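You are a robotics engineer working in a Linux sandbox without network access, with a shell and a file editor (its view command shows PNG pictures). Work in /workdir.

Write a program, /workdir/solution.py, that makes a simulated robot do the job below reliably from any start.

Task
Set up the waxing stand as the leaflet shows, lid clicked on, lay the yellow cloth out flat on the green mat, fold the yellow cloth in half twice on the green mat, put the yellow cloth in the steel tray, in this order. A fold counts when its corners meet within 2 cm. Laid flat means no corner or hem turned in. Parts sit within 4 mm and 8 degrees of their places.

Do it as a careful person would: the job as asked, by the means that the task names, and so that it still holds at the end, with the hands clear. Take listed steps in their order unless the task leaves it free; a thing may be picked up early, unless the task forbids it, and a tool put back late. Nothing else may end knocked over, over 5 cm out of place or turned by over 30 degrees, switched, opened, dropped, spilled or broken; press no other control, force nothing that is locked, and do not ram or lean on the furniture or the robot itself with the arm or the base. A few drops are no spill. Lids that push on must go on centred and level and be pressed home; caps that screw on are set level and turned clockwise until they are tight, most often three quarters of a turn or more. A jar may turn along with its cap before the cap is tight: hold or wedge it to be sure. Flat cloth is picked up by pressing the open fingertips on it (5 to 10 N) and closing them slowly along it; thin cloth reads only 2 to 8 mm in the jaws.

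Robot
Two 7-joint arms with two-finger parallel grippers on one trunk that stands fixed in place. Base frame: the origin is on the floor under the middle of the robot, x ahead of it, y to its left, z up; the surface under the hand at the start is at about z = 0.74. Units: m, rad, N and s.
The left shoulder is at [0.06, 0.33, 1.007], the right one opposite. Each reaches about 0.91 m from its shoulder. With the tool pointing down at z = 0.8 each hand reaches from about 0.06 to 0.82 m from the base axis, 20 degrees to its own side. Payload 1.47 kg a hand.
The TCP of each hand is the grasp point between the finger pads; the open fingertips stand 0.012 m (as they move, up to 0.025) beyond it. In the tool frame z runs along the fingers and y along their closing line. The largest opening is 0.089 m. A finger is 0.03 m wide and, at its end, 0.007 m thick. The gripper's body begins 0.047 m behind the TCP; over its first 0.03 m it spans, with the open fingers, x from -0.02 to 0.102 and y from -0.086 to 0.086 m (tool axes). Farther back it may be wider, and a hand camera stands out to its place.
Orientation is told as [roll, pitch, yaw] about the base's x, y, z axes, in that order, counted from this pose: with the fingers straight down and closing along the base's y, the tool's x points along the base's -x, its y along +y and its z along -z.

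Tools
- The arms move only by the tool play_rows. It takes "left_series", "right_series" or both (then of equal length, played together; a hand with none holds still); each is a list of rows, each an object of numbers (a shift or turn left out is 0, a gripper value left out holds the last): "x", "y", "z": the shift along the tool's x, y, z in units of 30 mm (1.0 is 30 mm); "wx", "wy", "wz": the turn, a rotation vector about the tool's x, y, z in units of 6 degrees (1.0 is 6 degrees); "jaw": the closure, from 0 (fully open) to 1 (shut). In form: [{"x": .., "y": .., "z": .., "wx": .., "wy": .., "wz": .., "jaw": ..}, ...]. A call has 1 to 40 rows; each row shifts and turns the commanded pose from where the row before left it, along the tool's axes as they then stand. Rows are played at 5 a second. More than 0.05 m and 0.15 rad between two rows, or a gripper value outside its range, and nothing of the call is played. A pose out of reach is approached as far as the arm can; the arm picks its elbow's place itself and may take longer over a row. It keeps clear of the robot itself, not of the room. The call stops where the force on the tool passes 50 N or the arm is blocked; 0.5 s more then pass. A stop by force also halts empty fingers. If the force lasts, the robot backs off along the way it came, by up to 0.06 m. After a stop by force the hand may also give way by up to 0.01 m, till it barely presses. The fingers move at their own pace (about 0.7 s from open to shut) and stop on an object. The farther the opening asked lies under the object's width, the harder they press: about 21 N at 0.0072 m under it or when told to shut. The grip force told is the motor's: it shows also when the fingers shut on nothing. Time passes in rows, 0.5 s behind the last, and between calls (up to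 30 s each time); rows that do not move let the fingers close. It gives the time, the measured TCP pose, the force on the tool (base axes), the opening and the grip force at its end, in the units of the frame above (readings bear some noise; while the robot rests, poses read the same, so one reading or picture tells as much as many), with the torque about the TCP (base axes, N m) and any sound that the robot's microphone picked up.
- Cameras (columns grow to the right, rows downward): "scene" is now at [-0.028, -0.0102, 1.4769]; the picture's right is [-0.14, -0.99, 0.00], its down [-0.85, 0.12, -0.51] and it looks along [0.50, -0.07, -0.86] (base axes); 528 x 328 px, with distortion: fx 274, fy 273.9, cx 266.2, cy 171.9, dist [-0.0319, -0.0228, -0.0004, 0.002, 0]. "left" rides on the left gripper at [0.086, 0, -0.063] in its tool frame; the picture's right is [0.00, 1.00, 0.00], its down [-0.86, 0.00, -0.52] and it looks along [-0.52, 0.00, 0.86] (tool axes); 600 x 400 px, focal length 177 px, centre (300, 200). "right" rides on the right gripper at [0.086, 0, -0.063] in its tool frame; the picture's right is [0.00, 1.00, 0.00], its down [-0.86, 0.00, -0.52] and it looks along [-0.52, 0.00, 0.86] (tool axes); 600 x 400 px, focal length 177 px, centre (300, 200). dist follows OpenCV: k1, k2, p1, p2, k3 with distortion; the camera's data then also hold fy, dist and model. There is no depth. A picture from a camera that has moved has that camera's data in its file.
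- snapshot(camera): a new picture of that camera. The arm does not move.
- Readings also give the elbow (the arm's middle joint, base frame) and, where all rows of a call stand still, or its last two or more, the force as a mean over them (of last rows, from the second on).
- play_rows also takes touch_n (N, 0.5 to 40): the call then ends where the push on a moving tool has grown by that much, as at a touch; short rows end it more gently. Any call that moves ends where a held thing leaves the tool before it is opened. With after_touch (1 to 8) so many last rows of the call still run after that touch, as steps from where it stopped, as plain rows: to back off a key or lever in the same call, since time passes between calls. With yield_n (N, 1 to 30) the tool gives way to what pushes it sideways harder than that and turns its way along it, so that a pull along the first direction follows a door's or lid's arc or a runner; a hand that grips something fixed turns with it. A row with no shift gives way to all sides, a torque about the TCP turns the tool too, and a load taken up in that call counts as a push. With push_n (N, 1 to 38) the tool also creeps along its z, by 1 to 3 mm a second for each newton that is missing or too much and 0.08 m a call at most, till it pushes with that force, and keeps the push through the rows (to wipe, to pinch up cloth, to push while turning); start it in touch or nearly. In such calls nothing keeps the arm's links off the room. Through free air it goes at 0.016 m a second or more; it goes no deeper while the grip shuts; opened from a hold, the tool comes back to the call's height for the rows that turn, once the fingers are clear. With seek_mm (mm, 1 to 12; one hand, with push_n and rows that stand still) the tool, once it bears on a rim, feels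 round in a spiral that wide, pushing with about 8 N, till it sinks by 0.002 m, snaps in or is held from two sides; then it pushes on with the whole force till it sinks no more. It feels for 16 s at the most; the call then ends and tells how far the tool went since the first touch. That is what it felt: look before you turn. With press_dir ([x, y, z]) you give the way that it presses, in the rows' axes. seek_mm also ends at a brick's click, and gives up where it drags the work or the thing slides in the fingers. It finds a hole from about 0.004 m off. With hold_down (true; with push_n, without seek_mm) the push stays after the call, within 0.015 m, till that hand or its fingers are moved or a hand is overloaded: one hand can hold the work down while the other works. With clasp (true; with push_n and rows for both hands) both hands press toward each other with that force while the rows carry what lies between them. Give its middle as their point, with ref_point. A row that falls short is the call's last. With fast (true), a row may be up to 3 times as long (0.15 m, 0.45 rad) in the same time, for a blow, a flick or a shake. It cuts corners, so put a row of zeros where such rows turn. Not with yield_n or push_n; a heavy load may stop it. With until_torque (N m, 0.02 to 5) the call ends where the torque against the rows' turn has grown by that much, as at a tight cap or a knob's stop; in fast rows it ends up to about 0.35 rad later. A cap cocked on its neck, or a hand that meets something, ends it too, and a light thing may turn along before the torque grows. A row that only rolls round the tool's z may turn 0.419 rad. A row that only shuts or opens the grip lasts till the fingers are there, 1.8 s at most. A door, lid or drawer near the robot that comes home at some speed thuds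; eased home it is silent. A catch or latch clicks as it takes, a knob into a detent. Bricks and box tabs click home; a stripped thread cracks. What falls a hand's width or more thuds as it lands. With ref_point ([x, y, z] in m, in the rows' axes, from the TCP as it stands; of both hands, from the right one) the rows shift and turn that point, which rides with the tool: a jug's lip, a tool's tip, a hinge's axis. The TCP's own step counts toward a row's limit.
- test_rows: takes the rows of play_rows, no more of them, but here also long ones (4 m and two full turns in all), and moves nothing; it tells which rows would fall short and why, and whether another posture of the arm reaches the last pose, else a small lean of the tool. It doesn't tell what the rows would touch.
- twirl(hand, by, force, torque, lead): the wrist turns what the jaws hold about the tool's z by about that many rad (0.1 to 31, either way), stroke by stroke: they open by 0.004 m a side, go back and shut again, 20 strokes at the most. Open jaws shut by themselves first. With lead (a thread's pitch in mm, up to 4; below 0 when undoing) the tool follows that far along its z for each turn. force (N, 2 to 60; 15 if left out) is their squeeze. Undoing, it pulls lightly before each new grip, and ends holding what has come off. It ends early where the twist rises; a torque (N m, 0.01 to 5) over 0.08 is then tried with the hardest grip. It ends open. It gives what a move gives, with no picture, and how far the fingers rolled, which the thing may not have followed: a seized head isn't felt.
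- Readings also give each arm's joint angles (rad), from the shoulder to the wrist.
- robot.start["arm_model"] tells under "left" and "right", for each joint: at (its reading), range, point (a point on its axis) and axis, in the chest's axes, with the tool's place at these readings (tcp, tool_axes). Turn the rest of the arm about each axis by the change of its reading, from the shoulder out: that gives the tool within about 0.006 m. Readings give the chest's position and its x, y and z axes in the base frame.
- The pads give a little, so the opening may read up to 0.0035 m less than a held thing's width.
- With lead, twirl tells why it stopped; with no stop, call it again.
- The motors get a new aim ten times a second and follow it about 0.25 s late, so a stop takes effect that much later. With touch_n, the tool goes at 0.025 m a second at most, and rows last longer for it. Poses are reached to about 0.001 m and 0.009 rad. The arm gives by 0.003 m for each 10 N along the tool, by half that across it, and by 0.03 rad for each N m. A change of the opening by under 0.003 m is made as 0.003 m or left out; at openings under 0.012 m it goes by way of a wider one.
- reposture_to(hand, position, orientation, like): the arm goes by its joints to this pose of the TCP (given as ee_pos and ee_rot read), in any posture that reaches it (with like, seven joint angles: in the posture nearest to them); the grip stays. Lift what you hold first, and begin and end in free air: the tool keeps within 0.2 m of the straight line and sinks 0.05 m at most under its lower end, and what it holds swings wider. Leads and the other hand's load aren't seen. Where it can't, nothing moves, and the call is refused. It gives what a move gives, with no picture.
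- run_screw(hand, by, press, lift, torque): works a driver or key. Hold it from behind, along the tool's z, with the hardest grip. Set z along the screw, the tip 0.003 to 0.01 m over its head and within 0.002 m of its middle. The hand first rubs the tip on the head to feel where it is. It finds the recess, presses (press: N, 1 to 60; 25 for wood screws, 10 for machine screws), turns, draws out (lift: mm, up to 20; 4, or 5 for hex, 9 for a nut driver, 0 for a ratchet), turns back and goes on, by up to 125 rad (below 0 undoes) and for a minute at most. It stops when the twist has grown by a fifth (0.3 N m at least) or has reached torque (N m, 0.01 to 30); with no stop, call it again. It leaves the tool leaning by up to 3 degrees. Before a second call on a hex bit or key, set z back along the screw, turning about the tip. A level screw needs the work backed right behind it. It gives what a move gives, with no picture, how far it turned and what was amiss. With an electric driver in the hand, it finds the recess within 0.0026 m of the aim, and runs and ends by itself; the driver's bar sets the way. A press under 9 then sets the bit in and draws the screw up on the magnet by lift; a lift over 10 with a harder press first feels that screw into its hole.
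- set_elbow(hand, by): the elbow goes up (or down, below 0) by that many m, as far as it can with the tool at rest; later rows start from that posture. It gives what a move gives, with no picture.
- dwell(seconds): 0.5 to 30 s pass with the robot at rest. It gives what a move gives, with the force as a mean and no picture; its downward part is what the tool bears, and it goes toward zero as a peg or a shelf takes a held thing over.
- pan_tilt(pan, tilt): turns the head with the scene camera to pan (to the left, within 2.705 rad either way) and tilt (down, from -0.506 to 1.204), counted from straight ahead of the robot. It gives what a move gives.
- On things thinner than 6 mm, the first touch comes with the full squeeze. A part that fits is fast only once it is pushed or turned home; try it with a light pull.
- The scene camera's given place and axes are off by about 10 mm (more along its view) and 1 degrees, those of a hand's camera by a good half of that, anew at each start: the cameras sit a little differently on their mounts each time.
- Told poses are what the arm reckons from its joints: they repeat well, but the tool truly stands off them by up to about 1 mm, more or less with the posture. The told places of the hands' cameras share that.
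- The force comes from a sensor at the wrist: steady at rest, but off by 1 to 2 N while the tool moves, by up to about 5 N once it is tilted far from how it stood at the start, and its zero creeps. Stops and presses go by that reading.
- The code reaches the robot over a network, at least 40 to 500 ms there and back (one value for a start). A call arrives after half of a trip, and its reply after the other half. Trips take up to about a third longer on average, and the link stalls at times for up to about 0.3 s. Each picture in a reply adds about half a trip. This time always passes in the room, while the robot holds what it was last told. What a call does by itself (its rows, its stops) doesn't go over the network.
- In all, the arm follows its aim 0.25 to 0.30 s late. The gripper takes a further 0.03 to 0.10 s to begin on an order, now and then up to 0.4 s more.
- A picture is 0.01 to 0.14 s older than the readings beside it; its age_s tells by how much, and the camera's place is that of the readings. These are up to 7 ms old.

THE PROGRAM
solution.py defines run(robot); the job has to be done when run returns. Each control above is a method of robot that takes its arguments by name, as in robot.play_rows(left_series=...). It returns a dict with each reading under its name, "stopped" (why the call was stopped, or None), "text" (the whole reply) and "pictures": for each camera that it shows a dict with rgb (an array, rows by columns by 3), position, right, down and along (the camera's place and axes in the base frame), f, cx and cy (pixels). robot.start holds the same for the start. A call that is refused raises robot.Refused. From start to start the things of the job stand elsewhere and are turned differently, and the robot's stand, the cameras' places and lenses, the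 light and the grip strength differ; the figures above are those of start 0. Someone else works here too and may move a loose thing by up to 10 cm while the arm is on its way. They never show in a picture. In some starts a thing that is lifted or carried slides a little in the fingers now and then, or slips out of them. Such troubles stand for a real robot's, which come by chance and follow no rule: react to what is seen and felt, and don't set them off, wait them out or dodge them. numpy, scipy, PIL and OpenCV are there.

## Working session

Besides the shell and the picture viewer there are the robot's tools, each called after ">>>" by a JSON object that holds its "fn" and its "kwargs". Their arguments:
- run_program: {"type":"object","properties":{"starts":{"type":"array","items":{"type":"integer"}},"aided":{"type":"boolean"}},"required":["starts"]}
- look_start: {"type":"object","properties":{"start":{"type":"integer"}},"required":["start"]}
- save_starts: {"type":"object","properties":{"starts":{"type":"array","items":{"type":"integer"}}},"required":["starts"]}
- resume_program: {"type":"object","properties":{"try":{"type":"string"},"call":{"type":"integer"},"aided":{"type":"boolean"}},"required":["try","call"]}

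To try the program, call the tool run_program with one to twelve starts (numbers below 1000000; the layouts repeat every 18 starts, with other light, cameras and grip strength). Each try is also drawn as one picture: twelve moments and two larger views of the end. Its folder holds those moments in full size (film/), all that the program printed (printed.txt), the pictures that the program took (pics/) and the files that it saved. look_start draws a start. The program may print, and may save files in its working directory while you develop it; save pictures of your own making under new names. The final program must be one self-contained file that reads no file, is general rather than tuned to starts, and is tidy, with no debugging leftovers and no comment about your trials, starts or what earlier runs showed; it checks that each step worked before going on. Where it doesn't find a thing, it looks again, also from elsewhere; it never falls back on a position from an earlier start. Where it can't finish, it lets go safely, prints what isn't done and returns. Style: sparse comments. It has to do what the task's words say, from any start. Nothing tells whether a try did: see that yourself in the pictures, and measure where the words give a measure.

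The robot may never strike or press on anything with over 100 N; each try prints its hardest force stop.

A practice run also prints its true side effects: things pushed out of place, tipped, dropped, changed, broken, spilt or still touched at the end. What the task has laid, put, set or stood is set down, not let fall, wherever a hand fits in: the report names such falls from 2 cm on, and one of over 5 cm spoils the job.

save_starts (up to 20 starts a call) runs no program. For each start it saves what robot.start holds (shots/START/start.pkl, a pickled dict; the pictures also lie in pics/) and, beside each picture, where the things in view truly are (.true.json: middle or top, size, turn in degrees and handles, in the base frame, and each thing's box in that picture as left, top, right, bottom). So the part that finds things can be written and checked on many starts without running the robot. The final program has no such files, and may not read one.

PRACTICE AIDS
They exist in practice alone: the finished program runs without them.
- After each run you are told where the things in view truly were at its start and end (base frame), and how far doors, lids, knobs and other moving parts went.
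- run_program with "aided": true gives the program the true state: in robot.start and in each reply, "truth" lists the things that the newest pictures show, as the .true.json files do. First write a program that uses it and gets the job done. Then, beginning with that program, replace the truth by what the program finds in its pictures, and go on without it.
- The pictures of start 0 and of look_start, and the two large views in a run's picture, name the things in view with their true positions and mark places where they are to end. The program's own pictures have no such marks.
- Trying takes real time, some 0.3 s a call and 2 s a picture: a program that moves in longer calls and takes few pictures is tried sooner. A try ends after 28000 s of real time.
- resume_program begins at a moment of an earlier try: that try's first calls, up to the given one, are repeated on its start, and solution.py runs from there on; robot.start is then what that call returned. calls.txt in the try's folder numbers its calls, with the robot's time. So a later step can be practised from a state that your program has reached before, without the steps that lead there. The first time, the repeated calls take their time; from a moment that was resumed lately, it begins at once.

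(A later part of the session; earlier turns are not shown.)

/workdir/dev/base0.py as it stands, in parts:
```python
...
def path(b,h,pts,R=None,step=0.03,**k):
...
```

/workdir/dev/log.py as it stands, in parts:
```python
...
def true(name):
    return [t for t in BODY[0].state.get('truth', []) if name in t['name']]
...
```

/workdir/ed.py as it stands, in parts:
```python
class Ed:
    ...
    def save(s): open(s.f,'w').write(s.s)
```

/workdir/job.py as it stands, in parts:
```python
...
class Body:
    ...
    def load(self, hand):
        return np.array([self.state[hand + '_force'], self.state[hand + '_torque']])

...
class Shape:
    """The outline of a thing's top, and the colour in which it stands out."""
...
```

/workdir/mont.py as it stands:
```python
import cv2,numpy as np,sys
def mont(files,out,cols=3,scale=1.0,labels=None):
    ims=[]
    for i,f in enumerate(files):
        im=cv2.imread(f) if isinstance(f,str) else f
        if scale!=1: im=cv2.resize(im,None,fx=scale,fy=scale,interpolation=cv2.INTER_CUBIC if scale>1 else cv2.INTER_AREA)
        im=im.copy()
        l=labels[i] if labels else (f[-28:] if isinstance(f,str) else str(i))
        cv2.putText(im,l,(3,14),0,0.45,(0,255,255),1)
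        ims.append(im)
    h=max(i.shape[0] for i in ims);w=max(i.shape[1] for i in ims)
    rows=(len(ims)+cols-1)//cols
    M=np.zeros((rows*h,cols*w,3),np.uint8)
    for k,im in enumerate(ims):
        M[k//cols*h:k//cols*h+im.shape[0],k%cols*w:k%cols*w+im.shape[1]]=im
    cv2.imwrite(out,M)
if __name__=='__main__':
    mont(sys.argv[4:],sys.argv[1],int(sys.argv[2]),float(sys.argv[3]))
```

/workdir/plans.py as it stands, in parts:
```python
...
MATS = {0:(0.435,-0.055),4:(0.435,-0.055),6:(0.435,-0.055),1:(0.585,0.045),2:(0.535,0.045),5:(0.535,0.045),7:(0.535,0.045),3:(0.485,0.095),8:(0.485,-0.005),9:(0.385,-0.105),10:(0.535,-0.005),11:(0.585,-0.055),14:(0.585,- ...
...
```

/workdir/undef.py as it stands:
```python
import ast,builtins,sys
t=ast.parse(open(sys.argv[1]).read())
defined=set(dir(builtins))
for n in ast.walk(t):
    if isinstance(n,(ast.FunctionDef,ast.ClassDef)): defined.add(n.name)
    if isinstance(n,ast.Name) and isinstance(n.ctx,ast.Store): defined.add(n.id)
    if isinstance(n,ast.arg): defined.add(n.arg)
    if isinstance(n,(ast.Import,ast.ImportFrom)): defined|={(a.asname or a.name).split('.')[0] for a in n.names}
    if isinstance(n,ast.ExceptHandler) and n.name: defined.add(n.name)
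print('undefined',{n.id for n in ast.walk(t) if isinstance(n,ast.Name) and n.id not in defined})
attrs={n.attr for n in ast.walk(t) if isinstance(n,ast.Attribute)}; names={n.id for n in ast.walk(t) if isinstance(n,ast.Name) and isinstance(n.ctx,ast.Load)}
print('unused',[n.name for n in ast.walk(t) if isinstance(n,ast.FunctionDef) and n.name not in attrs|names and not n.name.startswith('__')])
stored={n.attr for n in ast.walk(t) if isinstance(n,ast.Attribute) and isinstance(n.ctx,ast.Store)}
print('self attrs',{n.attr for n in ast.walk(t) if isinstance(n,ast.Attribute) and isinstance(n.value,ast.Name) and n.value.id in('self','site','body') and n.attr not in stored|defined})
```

```bash
cd /workdir && sed -n 660,1052p job.py
```

```text
        ahead, aside = np.moveaxis(turned(xy - self.leaflet[:2], -self.leaflet[2]), -1, 0)
        return (ahead > -0.02) & (np.abs(aside) < 0.21 + 0.2 * ahead)


PLATE_TOP = 0.748
RING, SLOTS = -0.085, (0.005, 0.095)


class Part:
    """A part of the stand. Each grip is the turn of the hand against the part, the width and a cost."""

    def __init__(self, name, shape, height, grips, finger_floor, seat, foot, entry):
        self.name, self.shape, self.height, self.grips = name, shape, height, grips
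        self.finger_floor, self.seat, self.foot, self.entry = finger_floor, seat, foot, entry
        self.seated = shape.lifted(foot - TABLE)

    def cloud(self, place, foot=TABLE):
        top = min(self.height, self.shape.points[:, 2].max() - TABLE + 0.003)
        return np.r_[prism(self.shape.outline, place, foot, foot + top),
                     prism(circle(0.009, 8), place, foot + top, foot + self.height)]


def all_round(width):
    return [(turn, width, 0) for turn in np.arange(24) * np.pi / 12]


REST = Shape(rectangle(0.016, 0.07), 0.788, 'blue', 0.2, solid_from=0.743)
REST.points[:, 2] = np.interp(np.abs(REST.points[:, 1]), [0.0215, 0.022, 0.027], [0.78, 0.789, 0.794])
REST_GRIPS = [(np.pi / 2, 0.016, 0), (-np.pi / 2, 0.016, 0), (0, 0.07, 1.5), (np.pi, 0.07, 1.5)]
POT = Part('pot', Shape(circle(0.0237), 0.798, 'red', 0.25, rim=True), 0.058, all_round(0.05), 0.026,
           RING, PLATE_TOP, 0.03)
LID = Part('lid', Shape(circle(0.028), 0.756, 'red', 0.3, solid_from=0.742), 0.016, all_round(0.056), 0.0025,
           RING, 0.798, 0.02)
DAUBER = Part('dauber', Shape(circle(0.0205), 0.78, 'orange', 0.15), 0.074, all_round(0.018), 0.045, RING, 0.774, 0.05)
RESTS = [Part(name, REST, 0.054, REST_GRIPS, 0.017, slot, PLATE_TOP, 0.024)
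         for name, slot in zip(('first rest', 'second rest'), SLOTS)]
BILLET = Part('billet', Shape(rectangle(0.14, 0.04), 0.764, 'bright', 0.4, cell=0.003), 0.024,
              [(0, 0.04, 0), (np.pi, 0.04, 0)], 0.003, np.mean(SLOTS), 0.788, 0.024)
BILLET.seated = Shape(BILLET.shape.outline, 0.812, 'warm', 0.04, cell=0.003)
PARTS = [POT, LID, DAUBER, *RESTS, BILLET]
REST_FACE = Shape(rectangle(0.054, 0.07) + [0.007, 0], 0.756, 'blue', 0.15, solid_from=0.743, yaws=(0, 2 * np.pi))
REST_FACE.points[(REST_FACE.side == 0) & (np.abs(REST_FACE.points[:, 1]) < 0.0215), 0] = 0.02
FACE_GRIPS = [(0, 0.07, 0), (np.pi, 0.07, 0), (np.pi / 2, 0.04, 1), (-np.pi / 2, 0.04, 1)]
POT_SIDE = Shape(rectangle(0.056, 0.044), 0.776, 'bright', 0.45, cell=0.003)
TOPPLED = dict.fromkeys(RESTS, Part('toppled rest', REST_FACE, 0.016, FACE_GRIPS, 0.003, None, MAT_TOP, 0.01))
TOPPLED[POT] = Part('toppled pot', POT_SIDE, 0.05, [(0, 0.05, 0), (np.pi, 0.05, 0)], 0.008, None, MAT_TOP, 0.01)


class Stand:
    """Sets up the waxing stand with the left hand."""
    hand = 'left'

    def __init__(self, site):
        self.site, self.body = site, site.body
        self.plate = self.dropped = None
        self.loose = {}
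        self.pot_offset = np.zeros(3)
        self.left = list(PARTS)

    def overview(self, attempt=0):
        site = self.site
        spots = ([(0.12, 0.22, 1.6, 0), (0.12, 0.42, 3.1, 0.35), (-0.03, 0.38, 0.6, 0)],
                 [(0.1, 0.05, 1.0, 0), (0.18, 0.3, 3.1, 0.45), (0.05, 0.5, 4.6, 0)],
                 [(-0.05, 0.0, 1.6, 0), (0.05, 0.25, 3.1, 0), (-0.03, 0.45, 1.6, 0)])[attempt % 3]
        return [site.look_from(self.hand, at(site.mat[:2] + (x, y), TABLE + 0.31), yaw, np.array([lean, 0]), jaw=1)
                for x, y, yaw, lean in spots]

    def area(self):
        return self.site.mat[:2] + [-0.2, -0.15], self.site.mat[:2] + [0.36, 0.7]

    def find_parts(self, views):
        self.loose.clear()
        for shape in dict.fromkeys(part.shape for part in reversed(self.left)):
            parts = [part for part in self.left if part.shape is shape]
            for part, place in zip(parts, shape.search(views, *self.area(), len(parts), self.taken_up)):
                self.note(part, shape.fit(views, place, (3, 2))[0])

    def taken_up(self, xy):
        """Where no further part can be standing."""
        taken = self.site.behind_leaflet(xy)
        for place, half in [(self.plate, (0.125, 0.05))] + [
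                (self.loose[p.name], p.shape.outline.max(0) + 0.005) for p in self.left if p.name in self.loose]:
            taken |= np.all(np.abs(turned(xy - place[:2], -place[2])) < half, -1)
        return taken

    def note(self, part, place):
        self.loose[part.name] = place
        self.site.obstacles[part.name] = part.cloud(place)

    def find_plate(self, views):
        site = self.site
        for place in PLATE.search(views, *self.area()):
            views = [site.look_from(self.hand, at(placed([[along, 0.0]], place)[0], TABLE + 0.21), place[2] + np.pi / 2)
                     for along in (-0.06, 0.06)]
            place, share = PLATE.fit(views, place)
            if share > 0.5:
                self.plate = max(place, place + [0, 0, np.pi], key=lambda p: self.slot_marks(views, p))
                site.obstacles['plate'] = np.r_[
                    prism(circle(0.032), self.seat(RING), PLATE_TOP, 0.77),
                    np.concatenate([prism(rectangle(0.028, 0.084), self.seat(s), PLATE_TOP, 0.762) for s in SLOTS])]
                return True
        return False

    @staticmethod
    def slot_marks(views, place):
        """How much straight edge there is where the outer slot would be with the plate lying this way round."""
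        across = np.arange(-0.018, 0.0181, 0.001) + SLOTS[1]
        grid = np.stack(np.meshgrid(across, np.linspace(-0.03, 0.03, 25), [0.758]), -1)[:, :, 0]
        total = 0
        for view in views:
            px = view.project(placed(grid, place))
            if view.shows(px).all():
                total += np.abs(np.median(np.diff(sample(view.tone('bright'), px), axis=1), axis=0)).sum()
        return total

    def seat(self, along):
        return np.r_[placed([[along, 0.0]], self.plate)[0], self.plate[2]]

    def target(self, part):
        return self.seat(part.seat) + {LID: 1, DAUBER: 0.5}.get(part, 0) * self.pot_offset

    def survey(self, mat_views):
        site = self.site
        for attempt in range(3):
            views = self.overview(attempt)
            site.calibrate(self.hand, mat_views + views)
            if site.leaflet is None:
                site.note_leaflet(views + mat_views[-1:])
            if self.plate is not None or self.find_plate(views):
                self.find_parts(views)
                if len(self.loose) == len(self.left):
                    return
        if self.plate is None:
            raise Trouble('the base plate is not to be seen')

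    def inspect(self, shape, place, within):
        """Finds an outline from straight above, near the given place."""
        long = shape.radius > 0.05
        yaw = place[2] + np.pi / 2 if long else None
        if long and np.cos(yaw - azimuth(self.hand, place)) > 0:
            yaw += np.pi
        for _ in range(3):
            view = self.site.look_from(self.hand, at(place, shape.z + (0.2 if long else 0.16)), yaw, jaw=0)
            found = shape.near([view], place, within)
            if found is None or np.linalg.norm(found[:2] - place[:2]) < 0.008:
                break
            place = found
        return found

    def locate(self, part):
        for attempt in range(7):
            place = self.inspect(part.shape, self.loose[part.name], 0.02) if part.name in self.loose else None
            if place is not None:
                self.note(part, place)
                return place
            views = self.overview(attempt)
            if self.dropped is not None:
                views.insert(0, self.site.look_from(self.hand, at(self.dropped, TABLE + 0.31), jaw=1))
            self.find_parts(views)
            for missing in TOPPLED:
                if missing in self.left and missing.name not in self.loose:
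                    self.stand_up(missing, views)
        raise Trouble(f'the {part.name} is not to be found')

    def holds(self, part, place, foot, turns, width, lean):
        """Poses of the hand that hold the part at this place."""
        depth, drop = min(0.012, part.height / 2), 0.015 * abs(np.sin(lean))
        for turn in turns:
            yaw = own_yaw(self.hand, place, place[2] + turn)
            pose = Pose(at(place, foot + part.finger_floor + depth * np.cos(lean) + drop), yaw, lean * heading(yaw))
            yield pose.shifted((depth - fingertip(width)) * pose.R[:, 2])

    def cost(self, pose, width, cloud, lift):
        cost = max(strain(self.hand, pose), strain(self.hand, pose.shifted(lift * UP)))
        if np.isfinite(cost):
            room = min(self.site.room(pose.shifted(z * UP), width, cloud) for z in (0, lift / 2))
            cost += 300 * max(0, 0.012 - room) + 50 * (room < 0.001)
        return cost + 0.15 * abs(pose.yaw - self.body.aim[self.hand].yaw)

    def plan(self, part, place, foot, seat):
        """The best pair of poses for taking the part and for setting it in."""
        cloud = self.site.cloud(but=[part.name])
        around = self.site.cloud(but=[part.name, 'plate'] + [p.name for p in PARTS if p.seat == part.seat])
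        best = (np.inf,)
        for lean in sorted(np.arange(-0.9, 0.91, 0.075), key=abs):
            if 5 * abs(lean) > best[0]:
                break
            for width in {grip[1] for grip in part.grips}:
                turns, _, extra = zip(*(grip for grip in part.grips if grip[1] == width))
                gap = min(OPENING, width + 0.022)
                take = min((self.cost(p, gap, cloud, part.height), i, p)
                           for i, p in enumerate(self.holds(part, place, foot, turns, width, lean)))
                if take[0] < best[0]:
                    put = min((self.cost(p, width + 0.012, around, 0.04), i, p)
                              for i, p in enumerate(self.holds(part, seat, part.foot, turns, width, lean)))
                    best = min(best, (take[0] + put[0] + extra[0], width, gap, take[2], put[2]), key=lambda b: b[0])
        if not np.isfinite(best[0]):
            raise Trouble(f'the {part.name} is out of reach')
        return best[1:]

    def take(self, part, shape, place, foot, seat):
        """Grips the part if it is still at its place; gives its width and the poses here and at its seat."""
        body, site, hand = self.body, self.site, self.hand
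        width, gap, take, put = self.plan(part, place, foot, seat)
        above = take.shifted((part.height - part.finger_floor + 0.012) * UP)
        if not site.travel(hand, above, floor=0.85, jaw=jaw_for(gap), but=[part.name]):
            return None
        now, toppled = shape.near([site.look(hand)], place, 0.006), part in TOPPLED.values()
        if not toppled and (now is None or np.linalg.norm(now[:2] - place[:2]) > 0.006):
            if now is not None:
                self.loose[part.name] = now
            return None
        if self.lower(take, 6, step=0.01) < (0.012 if toppled else 0.002):
            if self.clasp(gap, width):
                return width, take, put
        body.go(hand, above)
        return None

    def clasp(self, gap, width):
        self.body.grip([self.hand], np.linspace(jaw_for(gap), jaw_for(width - 0.01), 5))
        self.body.grip([self.hand], [1])
        if self.holding(width):
            return True
        self.body.grip([self.hand], [jaw_for(gap)] * 3)
        return False

    def lower(self, goal, force, step=0.004):
        """Goes down until the hand bears on something, twice to be sure; gives its height over the goal."""
        height = np.inf
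        for _ in range(4):
            arrived = self.body.go(self.hand, goal, step=step, rest=1, touch_n=force)
            before, height = height, self.body.pose(self.hand).p[2] - goal.p[2]
            if arrived or before - height < 0.002:
                break
        return height

    def holding(self, width):
        lost = 'left the tool' in str(self.body.state['stopped'])
        return not lost and abs(self.body.width(self.hand) - width + 0.001) < 0.004

    def carry(self, part, width, foot, put):
        site, here = self.site, self.body.aim[self.hand]
        cloud = site.cloud(but=['leaflet'])
        path = np.linspace(here.p[:2], put.p[:2], 30)
        near = np.linalg.norm(cloud[:, None, :2] - path, axis=-1).min(1) < part.shape.radius + 0.02
        floor = cloud[near, 2].max(initial=TABLE) + 0.026 + here.p[2] - foot
        self.body.go(self.hand, here.shifted(0.02 * UP), step=0.01)
        above = put.shifted((part.entry + 0.018) * UP)
        arrived = self.holding(width) and site.travel(self.hand, above, floor, step=0.02)
        if not self.holding(width):
            self.dropped = self.body.aim[self.hand].p[:2]
        return arrived and self.holding(width)

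    def set_in(self, part, put):
        """Lowers the held part into its seat; tells whether it went in."""
        body, hand = self.body, self.hand
        height = self.lower(put.shifted(-0.005 * UP), 4) - 0.005
        if (0.011 if part is BILLET else 0.007) < height < (0.021 if part in RESTS else 0.04):
            body.grip([hand], [1] * 3, push_n=8, seek_mm=6, press_dir=[float(v) for v in -put.R[2]])
            height = body.pose(hand).p[2] - put.p[2]
        return height < (0.016 if part in (POT, DAUBER) else 0.012)

    def press(self, snaps, most):
        """Presses down a millimetre at a time until the lid is heard to snap."""
        start = self.body.aim[self.hand]
        for depth in np.arange(0.001, 0.013, 0.001):
            if self.body.snaps > snaps or self.body.force(self.hand)[2] > most:
                break
            self.body.go(self.hand, start.shifted(-depth * UP), rest=1)

    def press_lid_home(self, place, snaps):
        pose = min((Pose(at(place, LID.seated.z + fingertip(0.036)), own_yaw(self.hand, place, yaw))
                    for yaw in np.arange(12) * np.pi / 6),
                   key=lambda p: self.cost(p, 0.036, self.site.cloud(but=['pot', 'lid']), 0.03))
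        self.site.travel(self.hand, pose.shifted(0.025 * UP), jaw=jaw_for(0.036), but=['pot', 'lid'])
        self.lower(pose.shifted(-0.003 * UP), 4)
        self.press(snaps, 30)
        self.body.go(self.hand, pose.shifted(0.03 * UP), step=0.015)

    def let_go(self, part, width):
        body, hand = self.body, self.hand
        if body.force(hand)[2] > 3:
            body.go(hand, body.pose(hand))
        body.grip([hand], [jaw_for(width + 0.012)] * 3)
        body.go(hand, body.aim[hand].shifted((part.height - part.finger_floor + 0.02) * UP), step=0.015)

    def put_back(self, part, width, take):
        body, hand = self.body, self.hand
        body.go(hand, body.aim[hand].shifted(0.02 * UP), step=0.01)
        self.site.travel(hand, take.shifted(0.035 * UP), floor=body.aim[hand].p[2] + 0.02, step=0.02)
        self.lower(take.shifted(-0.004 * UP), 4)
        self.let_go(part, width)

    def upending(self, lying, place):
        """The hand's poses on a part that lies at this place on the mat, and when it has turned it upright."""
        way = heading(place[2])
        low, = self.holds(lying, place + at(0.015 * way, 0), MAT_TOP, [0], lying.grips[0][1], -0.9)
        edge = at(place[:2] + lying.shape.outline[:, 0].min() * way, MAT_TOP)
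        swing = rotvec(np.pi / 2 * np.cross(at(way, 0), UP))
        return low, Pose(edge + swing @ (low.p - edge), low.yaw, low.lean + np.pi / 2 * way)

    def inspect_toppled(self, part, guess, foot):
        """The place of a toppled part, turned toward its top; the pot's label is nearer to that end."""
        place = self.inspect(TOPPLED[part].shape.lifted(foot - TABLE), guess, 0.02)
        if place is None or part is not POT:
            return place
        view, band = self.site.look(self.hand), np.linspace([0.013, -0.012, foot + 0.049], [0.013, 0.012, foot + 0.049])
        return max(place, place + [0, 0, np.pi],
                   key=lambda p: sample(view.tone('warm'), view.project(placed(band, p))).mean())

    def find_toppled(self, part, views):
        """The place of a toppled part, and the level that it lies on."""
        def barred(xy):
            seated = [np.linalg.norm(xy - self.seat(r.seat)[:2], axis=-1) < 0.04 for r in RESTS if r not in self.left]
            return np.any(seated + [self.taken_up(xy) if part is POT else self.site.behind_leaflet(xy)], 0)

        for chosen in (views[:1], views):
            for guess in TOPPLED[part].shape.search(chosen, *self.area(), 2, barred):
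                for foot in (TABLE, 0.75, 0.76):
                    place = self.inspect_toppled(part, guess, foot)
                    if place is not None:
                        return place, foot
        return None, None

    def stand_up(self, part, views):
        """Lays a toppled part on the mat, where the hand has room to lean, and turns it upright there."""
        body, site, hand = self.body, self.site, self.hand
        lying, cloud = TOPPLED[part], site.cloud()
        spots = [np.r_[xy, azimuth(hand, xy) + np.pi + turn] for turn in (0, 0.5, -0.5, 1, -1, 1.5, -1.5)
                 for xy in placed([[x, y] for x in (-0.12, 0, 0.12) for y in (-0.06, 0.03, 0.12)], site.mat)]
        costs = [sum(self.cost(p, OPENING, cloud, 0.03) for p in self.upending(lying, s)) for s in spots]
        spot = spots[np.argmin(costs + 0.02 * np.arange(len(spots)))]
        place, foot = self.find_toppled(part, views)
        grip = None if place is None else self.take(lying, lying.shape.lifted(foot - TABLE), place, foot, spot)
        if grip is None or not self.carry(lying, grip[0], foot, grip[2]):
            return
        self.lower(grip[2].shifted(-0.01 * UP), 4)
        self.let_go(lying, grip[0])
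        self.dropped, place = spot[:2], self.inspect_toppled(part, spot, MAT_TOP)
        place, width = spot if place is None else place, lying.grips[0][1]
        low, high = self.upending(lying, place)
        arrived = site.travel(hand, low.shifted((lying.height + 0.014) * UP), jaw=0)
        if arrived and self.lower(low, 6) < 0.003 and self.clasp(OPENING, width):
            body.go(hand, low.shifted(0.03 * UP), high.shifted(0.03 * UP), step=0.015, rest=2)
            self.lower(high.shifted(-0.005 * UP), 4)
            self.note(part, place + at((lying.shape.outline[:, 0].min() - lying.height / 2) * heading(place[2]), 0))
        self.let_go(part, width + 0.007)

    def fit(self, part):
        body, site = self.body, self.site
        seat, snaps, misplaced = self.seat(part.seat), body.snaps, None
        for _ in range(10):
            shape, place, foot = misplaced or (part.shape, self.locate(part), TABLE)
            grip = self.take(part, shape, place, foot, self.target(part))
            if grip is None:
                continue
            width, take, put = grip
            misplaced = None
            site.obstacles.pop(part.name, None)
            carried = self.carry(part, width, foot, put)
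            if not (carried and self.set_in(part, put)):
                if self.holding(width):
                    self.put_back(part, width, take)
                continue
            if part is LID:
                self.press(snaps, 18)
            self.let_go(part, width)
            site.obstacles[part.name] = part.cloud(seat, part.foot)
            place = self.inspect(part.seated, seat, 0.008 if part is not BILLET else 0.02)
            if place is None:
                self.loose.pop(part.name, None)
            elif part is BILLET and np.linalg.norm(place[:2] - self.target(part)[:2]) > 0.0024:
                misplaced = part.seated, place, part.foot
            else:
                for _ in range(2):
                    if part is LID and body.snaps == snaps:
                        self.press_lid_home(place, snaps)
                if part is LID and body.snaps == snaps:
                    raise Trouble('the lid did not click on')
                if part in (POT, LID):
                    self.pot_offset = np.r_[place[:2] - seat[:2], 0]
                return
        raise Trouble(f'the {part.name} could not be set in')

    def set_up(self):
        while self.left:
            self.fit(self.left[0])
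            self.loose.pop(self.left.pop(0).name, None)


CLOTH = 0.314
LYING = MAT_TOP + 0.002
SHUT = fingertip(0)
```

```bash
cd /workdir && ls runs | tail -5; cat runs/124_start174/printed.txt | tail -30; ls runs/124_start174/pics | tail -80 | tr '\n' ' '
```

```text
123_start176
123_start177
123_start178
123_start179
124_start174
187 clasp True 0.0501 [0.473 0.054 0.789] [ 0. -0.]
187 take 0.05 0.0501 [0.473 0.054 0.789] [ 0. -0.]
193 carry True 0.0501 [0.42  0.365 0.845] [ 0. -0.]
197 lower 0.0034454300339505917 0.0501 [0.42  0.365 0.795] [ 0.01 -0.  ]
197 set_in True 0.0501 [0.42  0.365 0.795] [ 0.01 -0.  ]
226 inspect_toppled None 0.0888 [0.467 0.62  0.88 ] [-0.02  0.03]
228 inspect_toppled None 0.0884 [0.47  0.627 0.879] [-0.01  0.1 ]
229 inspect_toppled None 0.0888 [0.468 0.623 0.88 ] [-0.02  0.04]
293 inspect_toppled None 0.0888 [0.465 0.613 0.885] [-0.01  0.01]
294 inspect_toppled None 0.0888 [0.468 0.622 0.88 ] [-0.02  0.06]
296 inspect_toppled None 0.0888 [0.471 0.624 0.881] [-0.01  0.05]
361 inspect_toppled None 0.0888 [0.463 0.612 0.886] [-0.  0.]
362 inspect_toppled None 0.0888 [0.467 0.619 0.881] [-0.01  0.04]
364 inspect_toppled None 0.0888 [0.468 0.624 0.881] [-0.01  0.06]
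Traceback (most recent call last):
  File "solution.py", line 1906, in run
    stand.fit(POT)
    ~~~~~~~~~^^^^^
  File "solution.py", line 1012, in fit
    shape, place, foot = misplaced or (part.shape, self.locate(part), TABLE)
                                                   ~~~~~~~~~~~^^^^^^
  File "solution.py", line 1904, in wrapped
    r = f(*a, **k); print(round(site.body.state['clock']), name, r if name != 'take' else r and r[0], site.body.width('left'), site.body.aim['left'].p.round(3), site.body.aim['left'].lean.round(2)); return r
  File "solution.py", line 822, in locate
    raise Trouble(f'the {part.name} is not to be found')
<run_path>.Trouble: the pot is not to be found
124_left.json 124_left.png 126_left.json 126_left.png 139_left.json 139_left.png 141_left.json 141_left.png 144_left.json 144_left.png 146_left.json 146_left.png 148_left.json 148_left.png 151_left.json 151_left.png 153_left.json 153_left.png 155_left.json 155_left.png 157_left.json 157_left.png 160_left.json 160_left.png 162_left.json 162_left.png 164_left.json 164_left.png 167_left.json 167_left.png 169_left.json 169_left.png 171_left.json 171_left.png 173_left.json 173_left.png 176_left.json 176_left.png 178_left.json 178_left.png 180_left.json 180_left.png 182_left.json 182_left.png 185_left.json 185_left.png 187_left.json 187_left.png 189_left.json 189_left.png 191_left.json 191_left.png 194_left.json 194_left.png 197_left.json 197_left.png 199_left.json 199_left.png 201_left.json 201_left.png 204_left.json 204_left.png 206_left.json 206_left.png 208_left.json 208_left.png 210_left.json 210_left.png 212_left.json 212_left.png 215_left.json 215_left.png 217_left.json 217_left.png 219_left.json 219_left.png 221_left.json 221_left.png 223_left.json 223_left.png 
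```

```bash
cd /workdir && head -30 runs/124_start174/printed.txt; ls runs/124_start174/pics | grep png | head -40 | tr '\n' ' '; sed -n 1,80p runs/124_start174/calls.txt | cut -c1-150
```

```text
123 inspect_toppled None 0.0888 [0.571 0.247 0.873] [0. 0.]
125 inspect_toppled None 0.0888 [0.571 0.247 0.883] [0. 0.]
127 inspect_toppled None 0.0888 [0.571 0.247 0.893] [0. 0.]
129 inspect_toppled [0.57852924 0.33008181 0.14100968] 0.0888 [0.571 0.247 0.873] [0. 0.]
136 lower 0.0008454300339505449 0.0716 [0.579 0.33  0.771] [0. 0.]
140 clasp True 0.0497 [0.579 0.33  0.771] [0. 0.]
140 take 0.05 0.0497 [0.579 0.33  0.771] [0. 0.]
146 carry True 0.0497 [0.415 0.065 0.802] [ 0. -0.]
149 lower 0.010645430033950576 0.0497 [0.415 0.065 0.774] [0. 0.]
154 inspect_toppled [0.42087751 0.06236359 2.99378881] 0.0884 [0.33  0.077 0.876] [0. 0.]
162 lower 0.0007056288409792444 0.0884 [0.398 0.066 0.777] [ 0.89 -0.13]
165 clasp True 0.0501 [0.398 0.066 0.777] [ 0.89 -0.13]
171 lower 0.001275655944121934 0.0501 [0.482 0.053 0.789] [-0.66  0.1 ]
178 locate [ 0.47348897  0.05359651 -0.3577029 ] 0.0888 [0.388 0.067 0.895] [0. 0.]
184 lower 0.0014454300339505899 0.072 [0.473 0.054 0.789] [ 0. -0.]
187 clasp True 0.0501 [0.473 0.054 0.789] [ 0. -0.]
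187 take 0.05 0.0501 [0.473 0.054 0.789] [ 0. -0.]
193 carry True 0.0501 [0.42  0.365 0.845] [ 0. -0.]
197 lower 0.0034454300339505917 0.0501 [0.42  0.365 0.795] [ 0.01 -0.  ]
197 set_in True 0.0501 [0.42  0.365 0.795] [ 0.01 -0.  ]
226 inspect_toppled None 0.0888 [0.467 0.62  0.88 ] [-0.02  0.03]
228 inspect_toppled None 0.0884 [0.47  0.627 0.879] [-0.01  0.1 ]
229 inspect_toppled None 0.0888 [0.468 0.623 0.88 ] [-0.02  0.04]
293 inspect_toppled None 0.0888 [0.465 0.613 0.885] [-0.01  0.01]
294 inspect_toppled None 0.0888 [0.468 0.622 0.88 ] [-0.02  0.06]
296 inspect_toppled None 0.0888 [0.471 0.624 0.881] [-0.01  0.05]
361 inspect_toppled None 0.0888 [0.463 0.612 0.886] [-0.  0.]
362 inspect_toppled None 0.0888 [0.467 0.619 0.881] [-0.01  0.04]
364 inspect_toppled None 0.0888 [0.468 0.624 0.881] [-0.01  0.06]
Traceback (most recent call last):
060_left.png 063_left.png 065_left.png 068_left.png 070_left.png 073_left.png 075_left.png 078_left.png 080_left.png 083_left.png 085_left.png 088_left.png 090_left.png 092_left.png 093_left.png 096_left.png 109_left.png 110_left.png 124_left.png 126_left.png 139_left.png 141_left.png 144_left.png 146_left.png 148_left.png 151_left.png 153_left.png 155_left.png 157_left.png 160_left.png 162_left.png 164_left.png 167_left.png 169_left.png 171_left.png 173_left.png 176_left.png 178_left.png 180_left.png 182_left.png 1 1.4 s play_rows
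2 3.2 s play_rows
3 4.2 s set_elbow
4 6.0 s play_rows
5 6.9 s set_elbow
6 8.7 s play_rows
7 9.6 s set_elbow
8 11.4 s play_rows
9 13.0 s set_elbow
10 14.8 s play_rows
11 15.7 s set_elbow
12 17.5 s play_rows
13 19.3 s play_rows
14 21.1 s play_rows
15 21.2 s snapshot
16 24.2 s play_rows
17 24.3 s snapshot
18 27.0 s play_rows
19 27.1 s snapshot
20 30.9 s play_rows
21 31.0 s snapshot
22 33.3 s play_rows
23 33.4 s snapshot
24 37.2 s play_rows
25 37.3 s snapshot
26 40.9 s play_rows
27 41.0 s snapshot
28 44.9 s play_rows
29 45.0 s snapshot
30 50.5 s play_rows
31 50.6 s snapshot
32 57.1 s play_rows
33 58.2 s set_elbow
34 58.3 s snapshot
35 60.6 s play_rows
36 60.6 s snapshot
37 66.0 s play_rows
38 66.1 s snapshot
39 68.6 s play_rows
40 68.7 s snapshot
41 71.3 s play_rows
42 73.8 s play_rows
43 74.6 s play_rows
44 75.6 s play_rows
45 78.2 s play_rows
46 80.1 s play_rows
47 80.1 s snapshot
48 84.8 s play_rows
49 84.9 s snapshot
50 88.7 s play_rows
51 88.8 s snapshot
52 94.3 s play_rows
53 94.4 s snapshot
54 96.3 s play_rows
55 96.3 s snapshot
56 102.1 s play_rows
57 102.2 s snapshot
58 106.3 s play_rows
59 106.4 s snapshot
60 111.1 s play_rows
61 111.1 s snapshot
62 115.0 s play_rows
63 115.1 s snapshot
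64 117.4 s play_rows
65 117.5 s snapshot
66 122.8 s play_rows
67 122.9 s snapshot
68 124.8 s play_rows
69 124.9 s snapshot
70 126.9 s play_rows
71 127.0 s snapshot
72 129.2 s play_rows
73 129.2 s snapshot
74 129.4 s snapshot
75 133.1 s play_rows
76 133.2 s snapshot
77 136.2 s play_rows
78 138.7 s play_rows
79 139.5 s play_rows
80 140.5 s play_rows
```

```bash
cd /workdir && python3 - <<'E'
from PIL import Image
import json
ims=[]
for n in ['092','093','096','109','110','124']:
    im=Image.open(f'runs/124_start174/pics/{n}_left.png').convert('RGB')
    j=json.load(open(f'runs/124_start174/pics/{n}_left.json'))
    print(n,{k:j[k] for k in j if k in('position','right','down')})
    ims.append(im.crop((200,40,400,240)).resize((500,500),Image.LANCZOS))
M=Image.new('RGB',(1500,1000))
for i,im in enumerate(ims): M.paste(im,(i%3*500,i//3*500))
M.save('potchk.png')
E
```

```text
092 {'position': [0.5809, 0.3323, 0.9371], 'right': [0.9931, -0.1172, 0.0011], 'down': [-0.1009, -0.8505, 0.5163]}
093 {'position': [0.5809, 0.3323, 0.9371], 'right': [0.9931, -0.1171, 0.0011], 'down': [-0.1009, -0.8505, 0.5163]}
096 {'position': [0.6639, 0.3423, 0.889], 'right': [0.1406, -0.9901, -0.0014], 'down': [-0.8479, -0.1211, 0.5161]}
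109 {'position': [0.4154, 0.0656, 0.9389], 'right': [-0.1437, -0.9897, 0.0005], 'down': [-0.8478, 0.1234, 0.5159]}
110 {'position': [0.4154, 0.0656, 0.9389], 'right': [-0.1438, -0.9896, 0.0005], 'down': [-0.8478, 0.1234, 0.5158]}
124 {'position': [0.4741, 0.0556, 0.9585], 'right': [-0.1462, -0.9893, 0.0055], 'down': [-0.8458, 0.1278, 0.518]}
```

View /workdir/potchk.png

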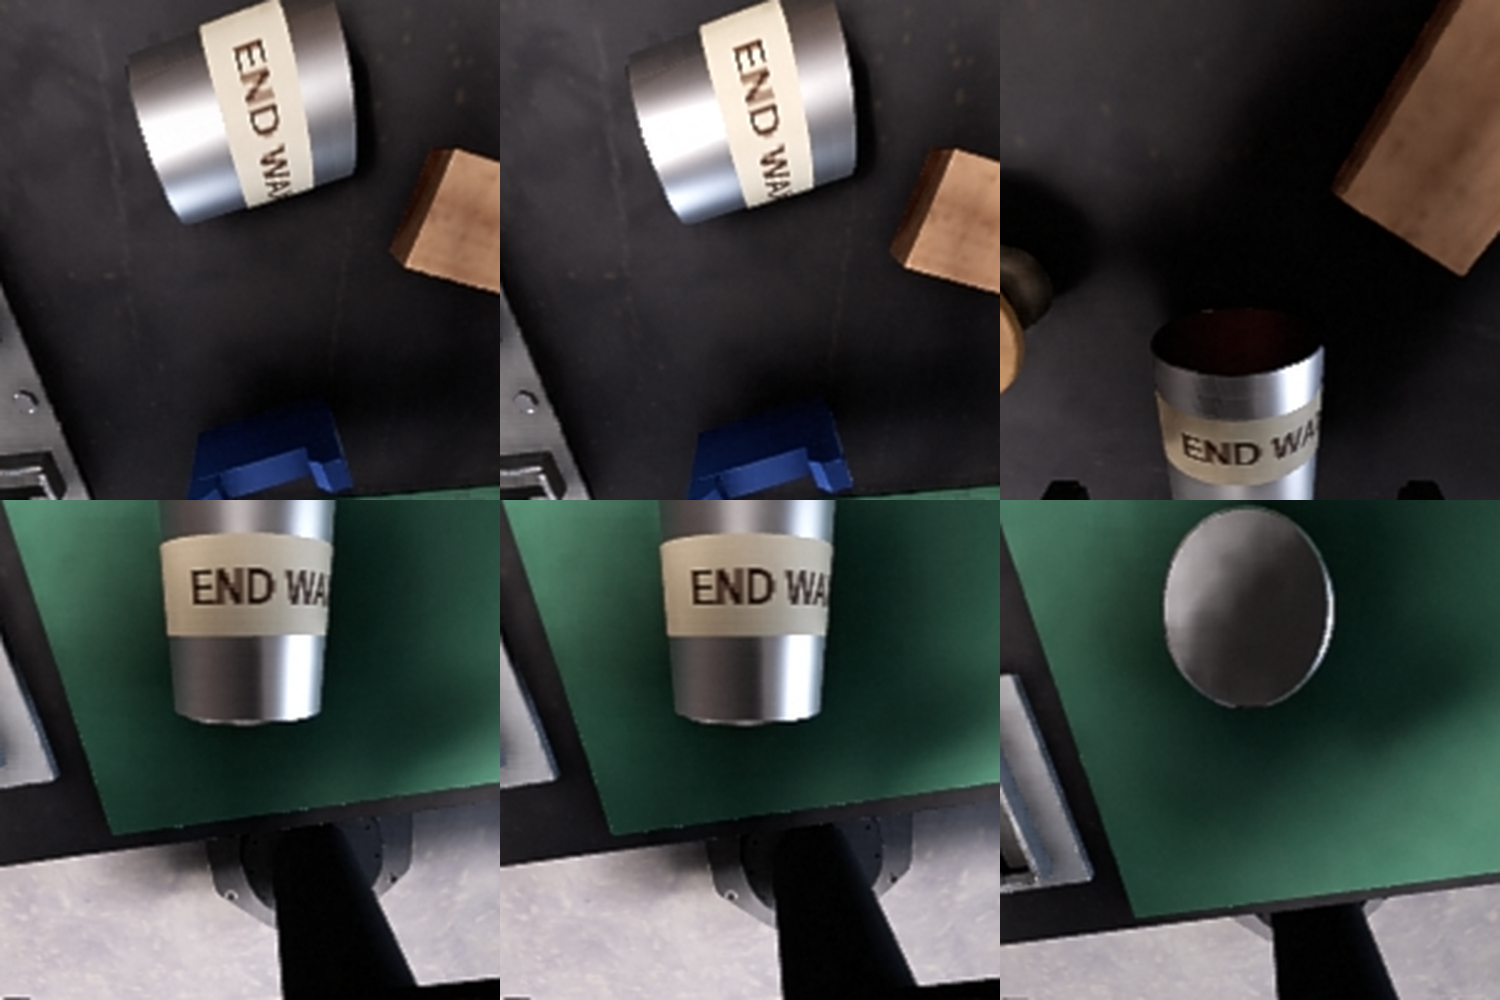

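```bash
cd /workdir && cp job.py job_pot.py && python3 - <<'E'
a=open('job.py').read(); b=open('job_v1.py').read()
s0="REST_FACE = Shape(rectangle"; s1="CLOTH = 0.314"
new=a[:a.index(s0)]+b[b.index(s0):b.index(s1)]+a[a.index(s1):]
open('job.py','w').write(new)
E
diff job_v1.py job.py | head -20
python3 - <<'E'
import glob,json,numpy as np,sys
sys.path.insert(0,'/workdir')
import os
os.chdir('/workdir')
from plans import MATS
out=[]
for f in sorted(glob.glob('shots/*/pics/*scene.true.json'))+sorted(glob.glob('shots/*/*scene.true.json')):
    s=int(f.split('/')[1]); j=json.load(open(f))
    things=j if isinstance(j,list) else j.get('things',j)
    if s==0: print(str(things)[:600])
    m=np.array(MATS[s%18][:2])
    for t in things:
        p=t.get('middle') or t.get('top') or t.get('at')
        if p: out.append((t['name'],p[0]-m[0],p[1]-m[1]))
for n in sorted({o[0] for o in out}):
    v=np.array([o[1:] for o in out if o[0]==n]); print(n,len(v),v.min(0).round(3),v.max(0).round(3))
E
```

```text
1044c1044
< TIME_LIMIT = 1200
---
> TIME_LIMIT = 1750
1419c1419
<     def take_corner(self):
---
>     def take_tail(self):
1511c1511
<     def open_up(self, regrip):
---
>     def open_up(self, seen, first):
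1515c1515,1520
<         inward = self.take_corner() if regrip else self.take_tip()
---
>         if not seen:
>             inward = self.take_tip()
>         elif first and 0.23 < seen.share < 0.33:  # folded twice: its corners lie at the near left
>             inward = self.take_tip((-1, 1))
>         else:
[{'name': 'wax pot', 'centre': [0.537, 0.386, 0.769], 'size': [0.05, 0.05, 0.058], 'yaw': -16.0, 'tilt': 0, 'foot_top_z': [0.74, 0.798], 'box': [113, 134, 136, 157]}, {'name': 'felt dauber', 'centre': [0.383, 0.382, 0.777], 'size': [0.04, 0.04, 0.074], 'yaw': -5.0, 'tilt': 0, 'foot_top_z': [0.74, 0.814], 'box': [110, 180, 129, 196]}, {'name': 'billet rest', 'centre': [0.43, 0.245, 0.767], 'size': [0.016, 0.07, 0.054], 'yaw': 23.0, 'tilt': 0, 'foot_top_z': [0.74, 0.794], 'box': [152, 158, 181, 182]}, {'name': 'billet rest', 'centre': [0.6, 0.287, 0.767], 'size': [0.016, 0.07, 0.054], 'yaw': -10
green mat 18 [0. 0.] [0. 0.]
wax tray 11 [-0.035 -0.38 ] [ 0.057 -0.323]
```

```bash
cd /workdir && python3 - <<'E'
import glob,json,numpy as np,sys
from plans import MATS
out=[]
for f in sorted(glob.glob('shots/*/pics/*.true.json')):
    s=int(f.split('/')[1]); things=json.load(open(f))
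    m=np.array(MATS[s%18][:2])
    for t in things:
        p=t.get('centre')
        if p: out.append((t['name'],p[0]-m[0],p[1]-m[1],p[1]))
for n in sorted({o[0] for o in out}):
    v=np.array([o[1:] for o in out if o[0]==n]); print(n,len(v),v.min(0).round(3),v.max(0).round(3))
print([tuple(np.round(m[:2],3)) for m in (MATS.values() if isinstance(MATS,dict) else MATS)])
E
grep -n "def look_from" -A22 job.py
```

```text
602:    def look_from(self, hand, point, yaw=None, lean=None, jaw=None, behind=0.0):
603-        self.unwind(hand)
604-        self.travel(hand, self.viewpoint(hand, point, yaw, lean, behind), jaw=jaw)
605-        return self.look(hand)
606-
607-    def find_mat(self):
608-        self.body.follow({h: [self.body.aim[h].raised(max(1.03, self.body.aim[h].p[2]))] for h in HANDS}, jaw=1)
609-        self.park(*HANDS)
610-        for head in (None, (0, 1.0), (0.4, 0.9), (-0.4, 0.9), (0, 0.7)):
611-            if head:
612-                self.body.call('pan_tilt', pan=head[0], tilt=head[1])
613-            view = self.look('scene')
614-            for place in MAT.search([view], (0.25, -0.5), (0.85, 0.5)):
615-                self.mat, share = MAT.fit([view], place)
616-                if share > 0.4:
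617-                    return
618-        raise Trouble('the green mat is not to be seen')
619-
620-    def calibrate(self, camera, views):
621-        """Finds how a camera really sits, from the mat's edges in its pictures."""
622-        x = np.r_[np.zeros(6), self.mat]
623-        doubt = np.r_[[0.02] * 3, [0.01] * 3, [0.02, 0.02, 0.05] if camera in HANDS else [1e-5] * 3]
624-Traceback (most recent call last):
  File "<stdin>", line 8, in <module>
AttributeError: 'str' object has no attribute 'get'
```

```bash
cd /workdir && python3 - <<'E'
import glob,json,numpy as np,sys
from plans import MATS
out=[]
for f in sorted(glob.glob('shots/*/pics/*.true.json')):
    s=int(f.split('/')[1]); things=json.load(open(f))
    if isinstance(things,dict): things=[t for v in things.values() if isinstance(v,list) for t in v]
    m=np.array(MATS[s%18][:2])
    for t in things:
        p=isinstance(t,dict) and t.get('centre')
        if p: out.append((t['name'],p[0]-m[0],p[1]-m[1],p[1]))
for n in sorted({o[0] for o in out}):
    v=np.array([o[1:] for o in out if o[0]==n]); print(n,len(v),v.min(0).round(3),v.max(0).round(3))
print([tuple(np.round(m[:2],3).tolist()) for m in (MATS.values() if isinstance(MATS,dict) else MATS)])
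E
```

```text
billet rest 108 [-0.045  0.122  0.044] [0.251 0.556 0.576]
felt dauber 54 [-0.098  0.274  0.239] [0.202 0.574 0.569]
leaflet 18 [0.321 0.208 0.082] [0.372 0.313 0.356]
pot lid 54 [-0.021  0.248  0.15 ] [0.193 0.479 0.524]
sample billet 54 [-0.008  0.255  0.25 ] [0.172 0.559 0.582]
steel tray 48 [-0.069 -0.38  -0.585] [ 0.057 -0.323 -0.261]
wax pot 54 [-0.022  0.229  0.065] [0.183 0.548 0.593]
yellow cloth 54 [-0.039 -0.39  -0.595] [ 0.081 -0.324 -0.259]
[(0.435, -0.055), (0.435, -0.055), (0.435, -0.055), (0.585, 0.045), (0.535, 0.045), (0.535, 0.045), (0.535, 0.045), (0.485, 0.095), (0.485, -0.005), (0.385, -0.105), (0.535, -0.005), (0.585, -0.055), (0.585, -0.055), (0.585, -0.055), (0.535, -0.055), (0.385, -0.205), (0.635, -0.005), (0.685, -0.055)]
```

```bash
cd /workdir && sed -i 's/self.site.mat\[:2\] + \[0.36, 0.7\]/self.site.mat[:2] + [0.36, 0.63]/' job.py && grep -n "0.36, 0.63" job.py && python3 undef.py job.py; awk 'length>120' job.py; cp job.py solution.py; cp job.py job_v2.py; timeout 100 python3 mock.py | tail -5; tail -45 job.py
```

```text
726:        return self.site.mat[:2] + [-0.2, -0.15], self.site.mat[:2] + [0.36, 0.63]
undefined set()
unused ['run']
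self attrs set()
 twice True away False
 down ['left'] [(array([0.46, 0.1 , 0.93]), 1.57, 2.01), (array([ 0.36, -0.5 ,  1.14]), -1.6, 0.99)]
 down ['right'] [(array([0.36, 0.38, 1.14]), 1.6, 1.35), (array([ 0.46, -0.41,  0.93]), -1.57, 1.28)]
 down ['left', 'right'] [(array([0.36, 0.38, 1.14]), 1.6, 1.35), (array([ 0.46, -0.41,  0.93]), -1.57, 1.28)]
 down [] [(array([0.45, 0.08, 1.04]), 1.57, 2.06), (array([ 0.45, -0.2 ,  1.04]), -1.57, 1.8)]
                break
        return seen, False

    def finish(self):
        seen = None
        for _ in range(7):
            seen, done = self.fold_twice(self.lay_out(seen))
            if done:
                seen, done = self.put_away(seen)
            if done:
                return
            self.slack += 0.0007
        raise Trouble('the corners of the folded cloth do not meet')


def let_go_safely(site):
    """Sets down what a hand still holds."""
    body = site.body
    for hand in HANDS:
        if body.width(hand) > 0.001 and body.state[hand + '_finger_force'] > 5:
            body.go(hand, body.aim[hand].raised(MAT_TOP + SHUT + 0.01), step=0.01, touch_n=4)
            body.grip([hand], [jaw_for(body.width(hand) + 0.02)] * 3)
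            body.go(hand, drawn_in(hand, body.aim[hand].shifted(0.08 * UP)), step=0.02)


def run(robot):
    site = Site(Body(robot))
    undone = ['setting up the waxing stand', 'laying the cloth out flat, folding it twice and putting it in the tray']
    try:
        site.find_mat()
        stand = Stand(site)
        stand.survey(site.study_mat('left'))
        stand.set_up()
        undone.pop(0)
        site.park('left')
        site.study_mat('right')
        Cloth(site).finish()
        print('The stand is set up, and the cloth lies folded in the tray.')
    except Trouble as trouble:
        print(f'Stopped because {trouble}. Not done: {"; ".join(undone)}.')
    try:
        let_go_safely(site)
        site.park(*HANDS)
    except Trouble as trouble:
        print(f'The arms are not parked: {trouble}.')
Traceback (most recent call last):
  File "/workdir/mock.py", line 47, in <module>
    lie(0.1, 0.1); print(' open', c.attempt(c.open_up, True)); lie(0.1, 0.36); print(' open', c.attempt(c.open_up, True), c.attempt(c.open_up, False), r.n)
                                  ~~~~~~~~~^^^^^^^^^^^^^^^^^
  File "/workdir/job.py", line 1779, in attempt
    if step(*args):
       ~~~~^^^^^^^
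TypeError: Cloth.open_up() missing 1 required positional argument: 'first'
```

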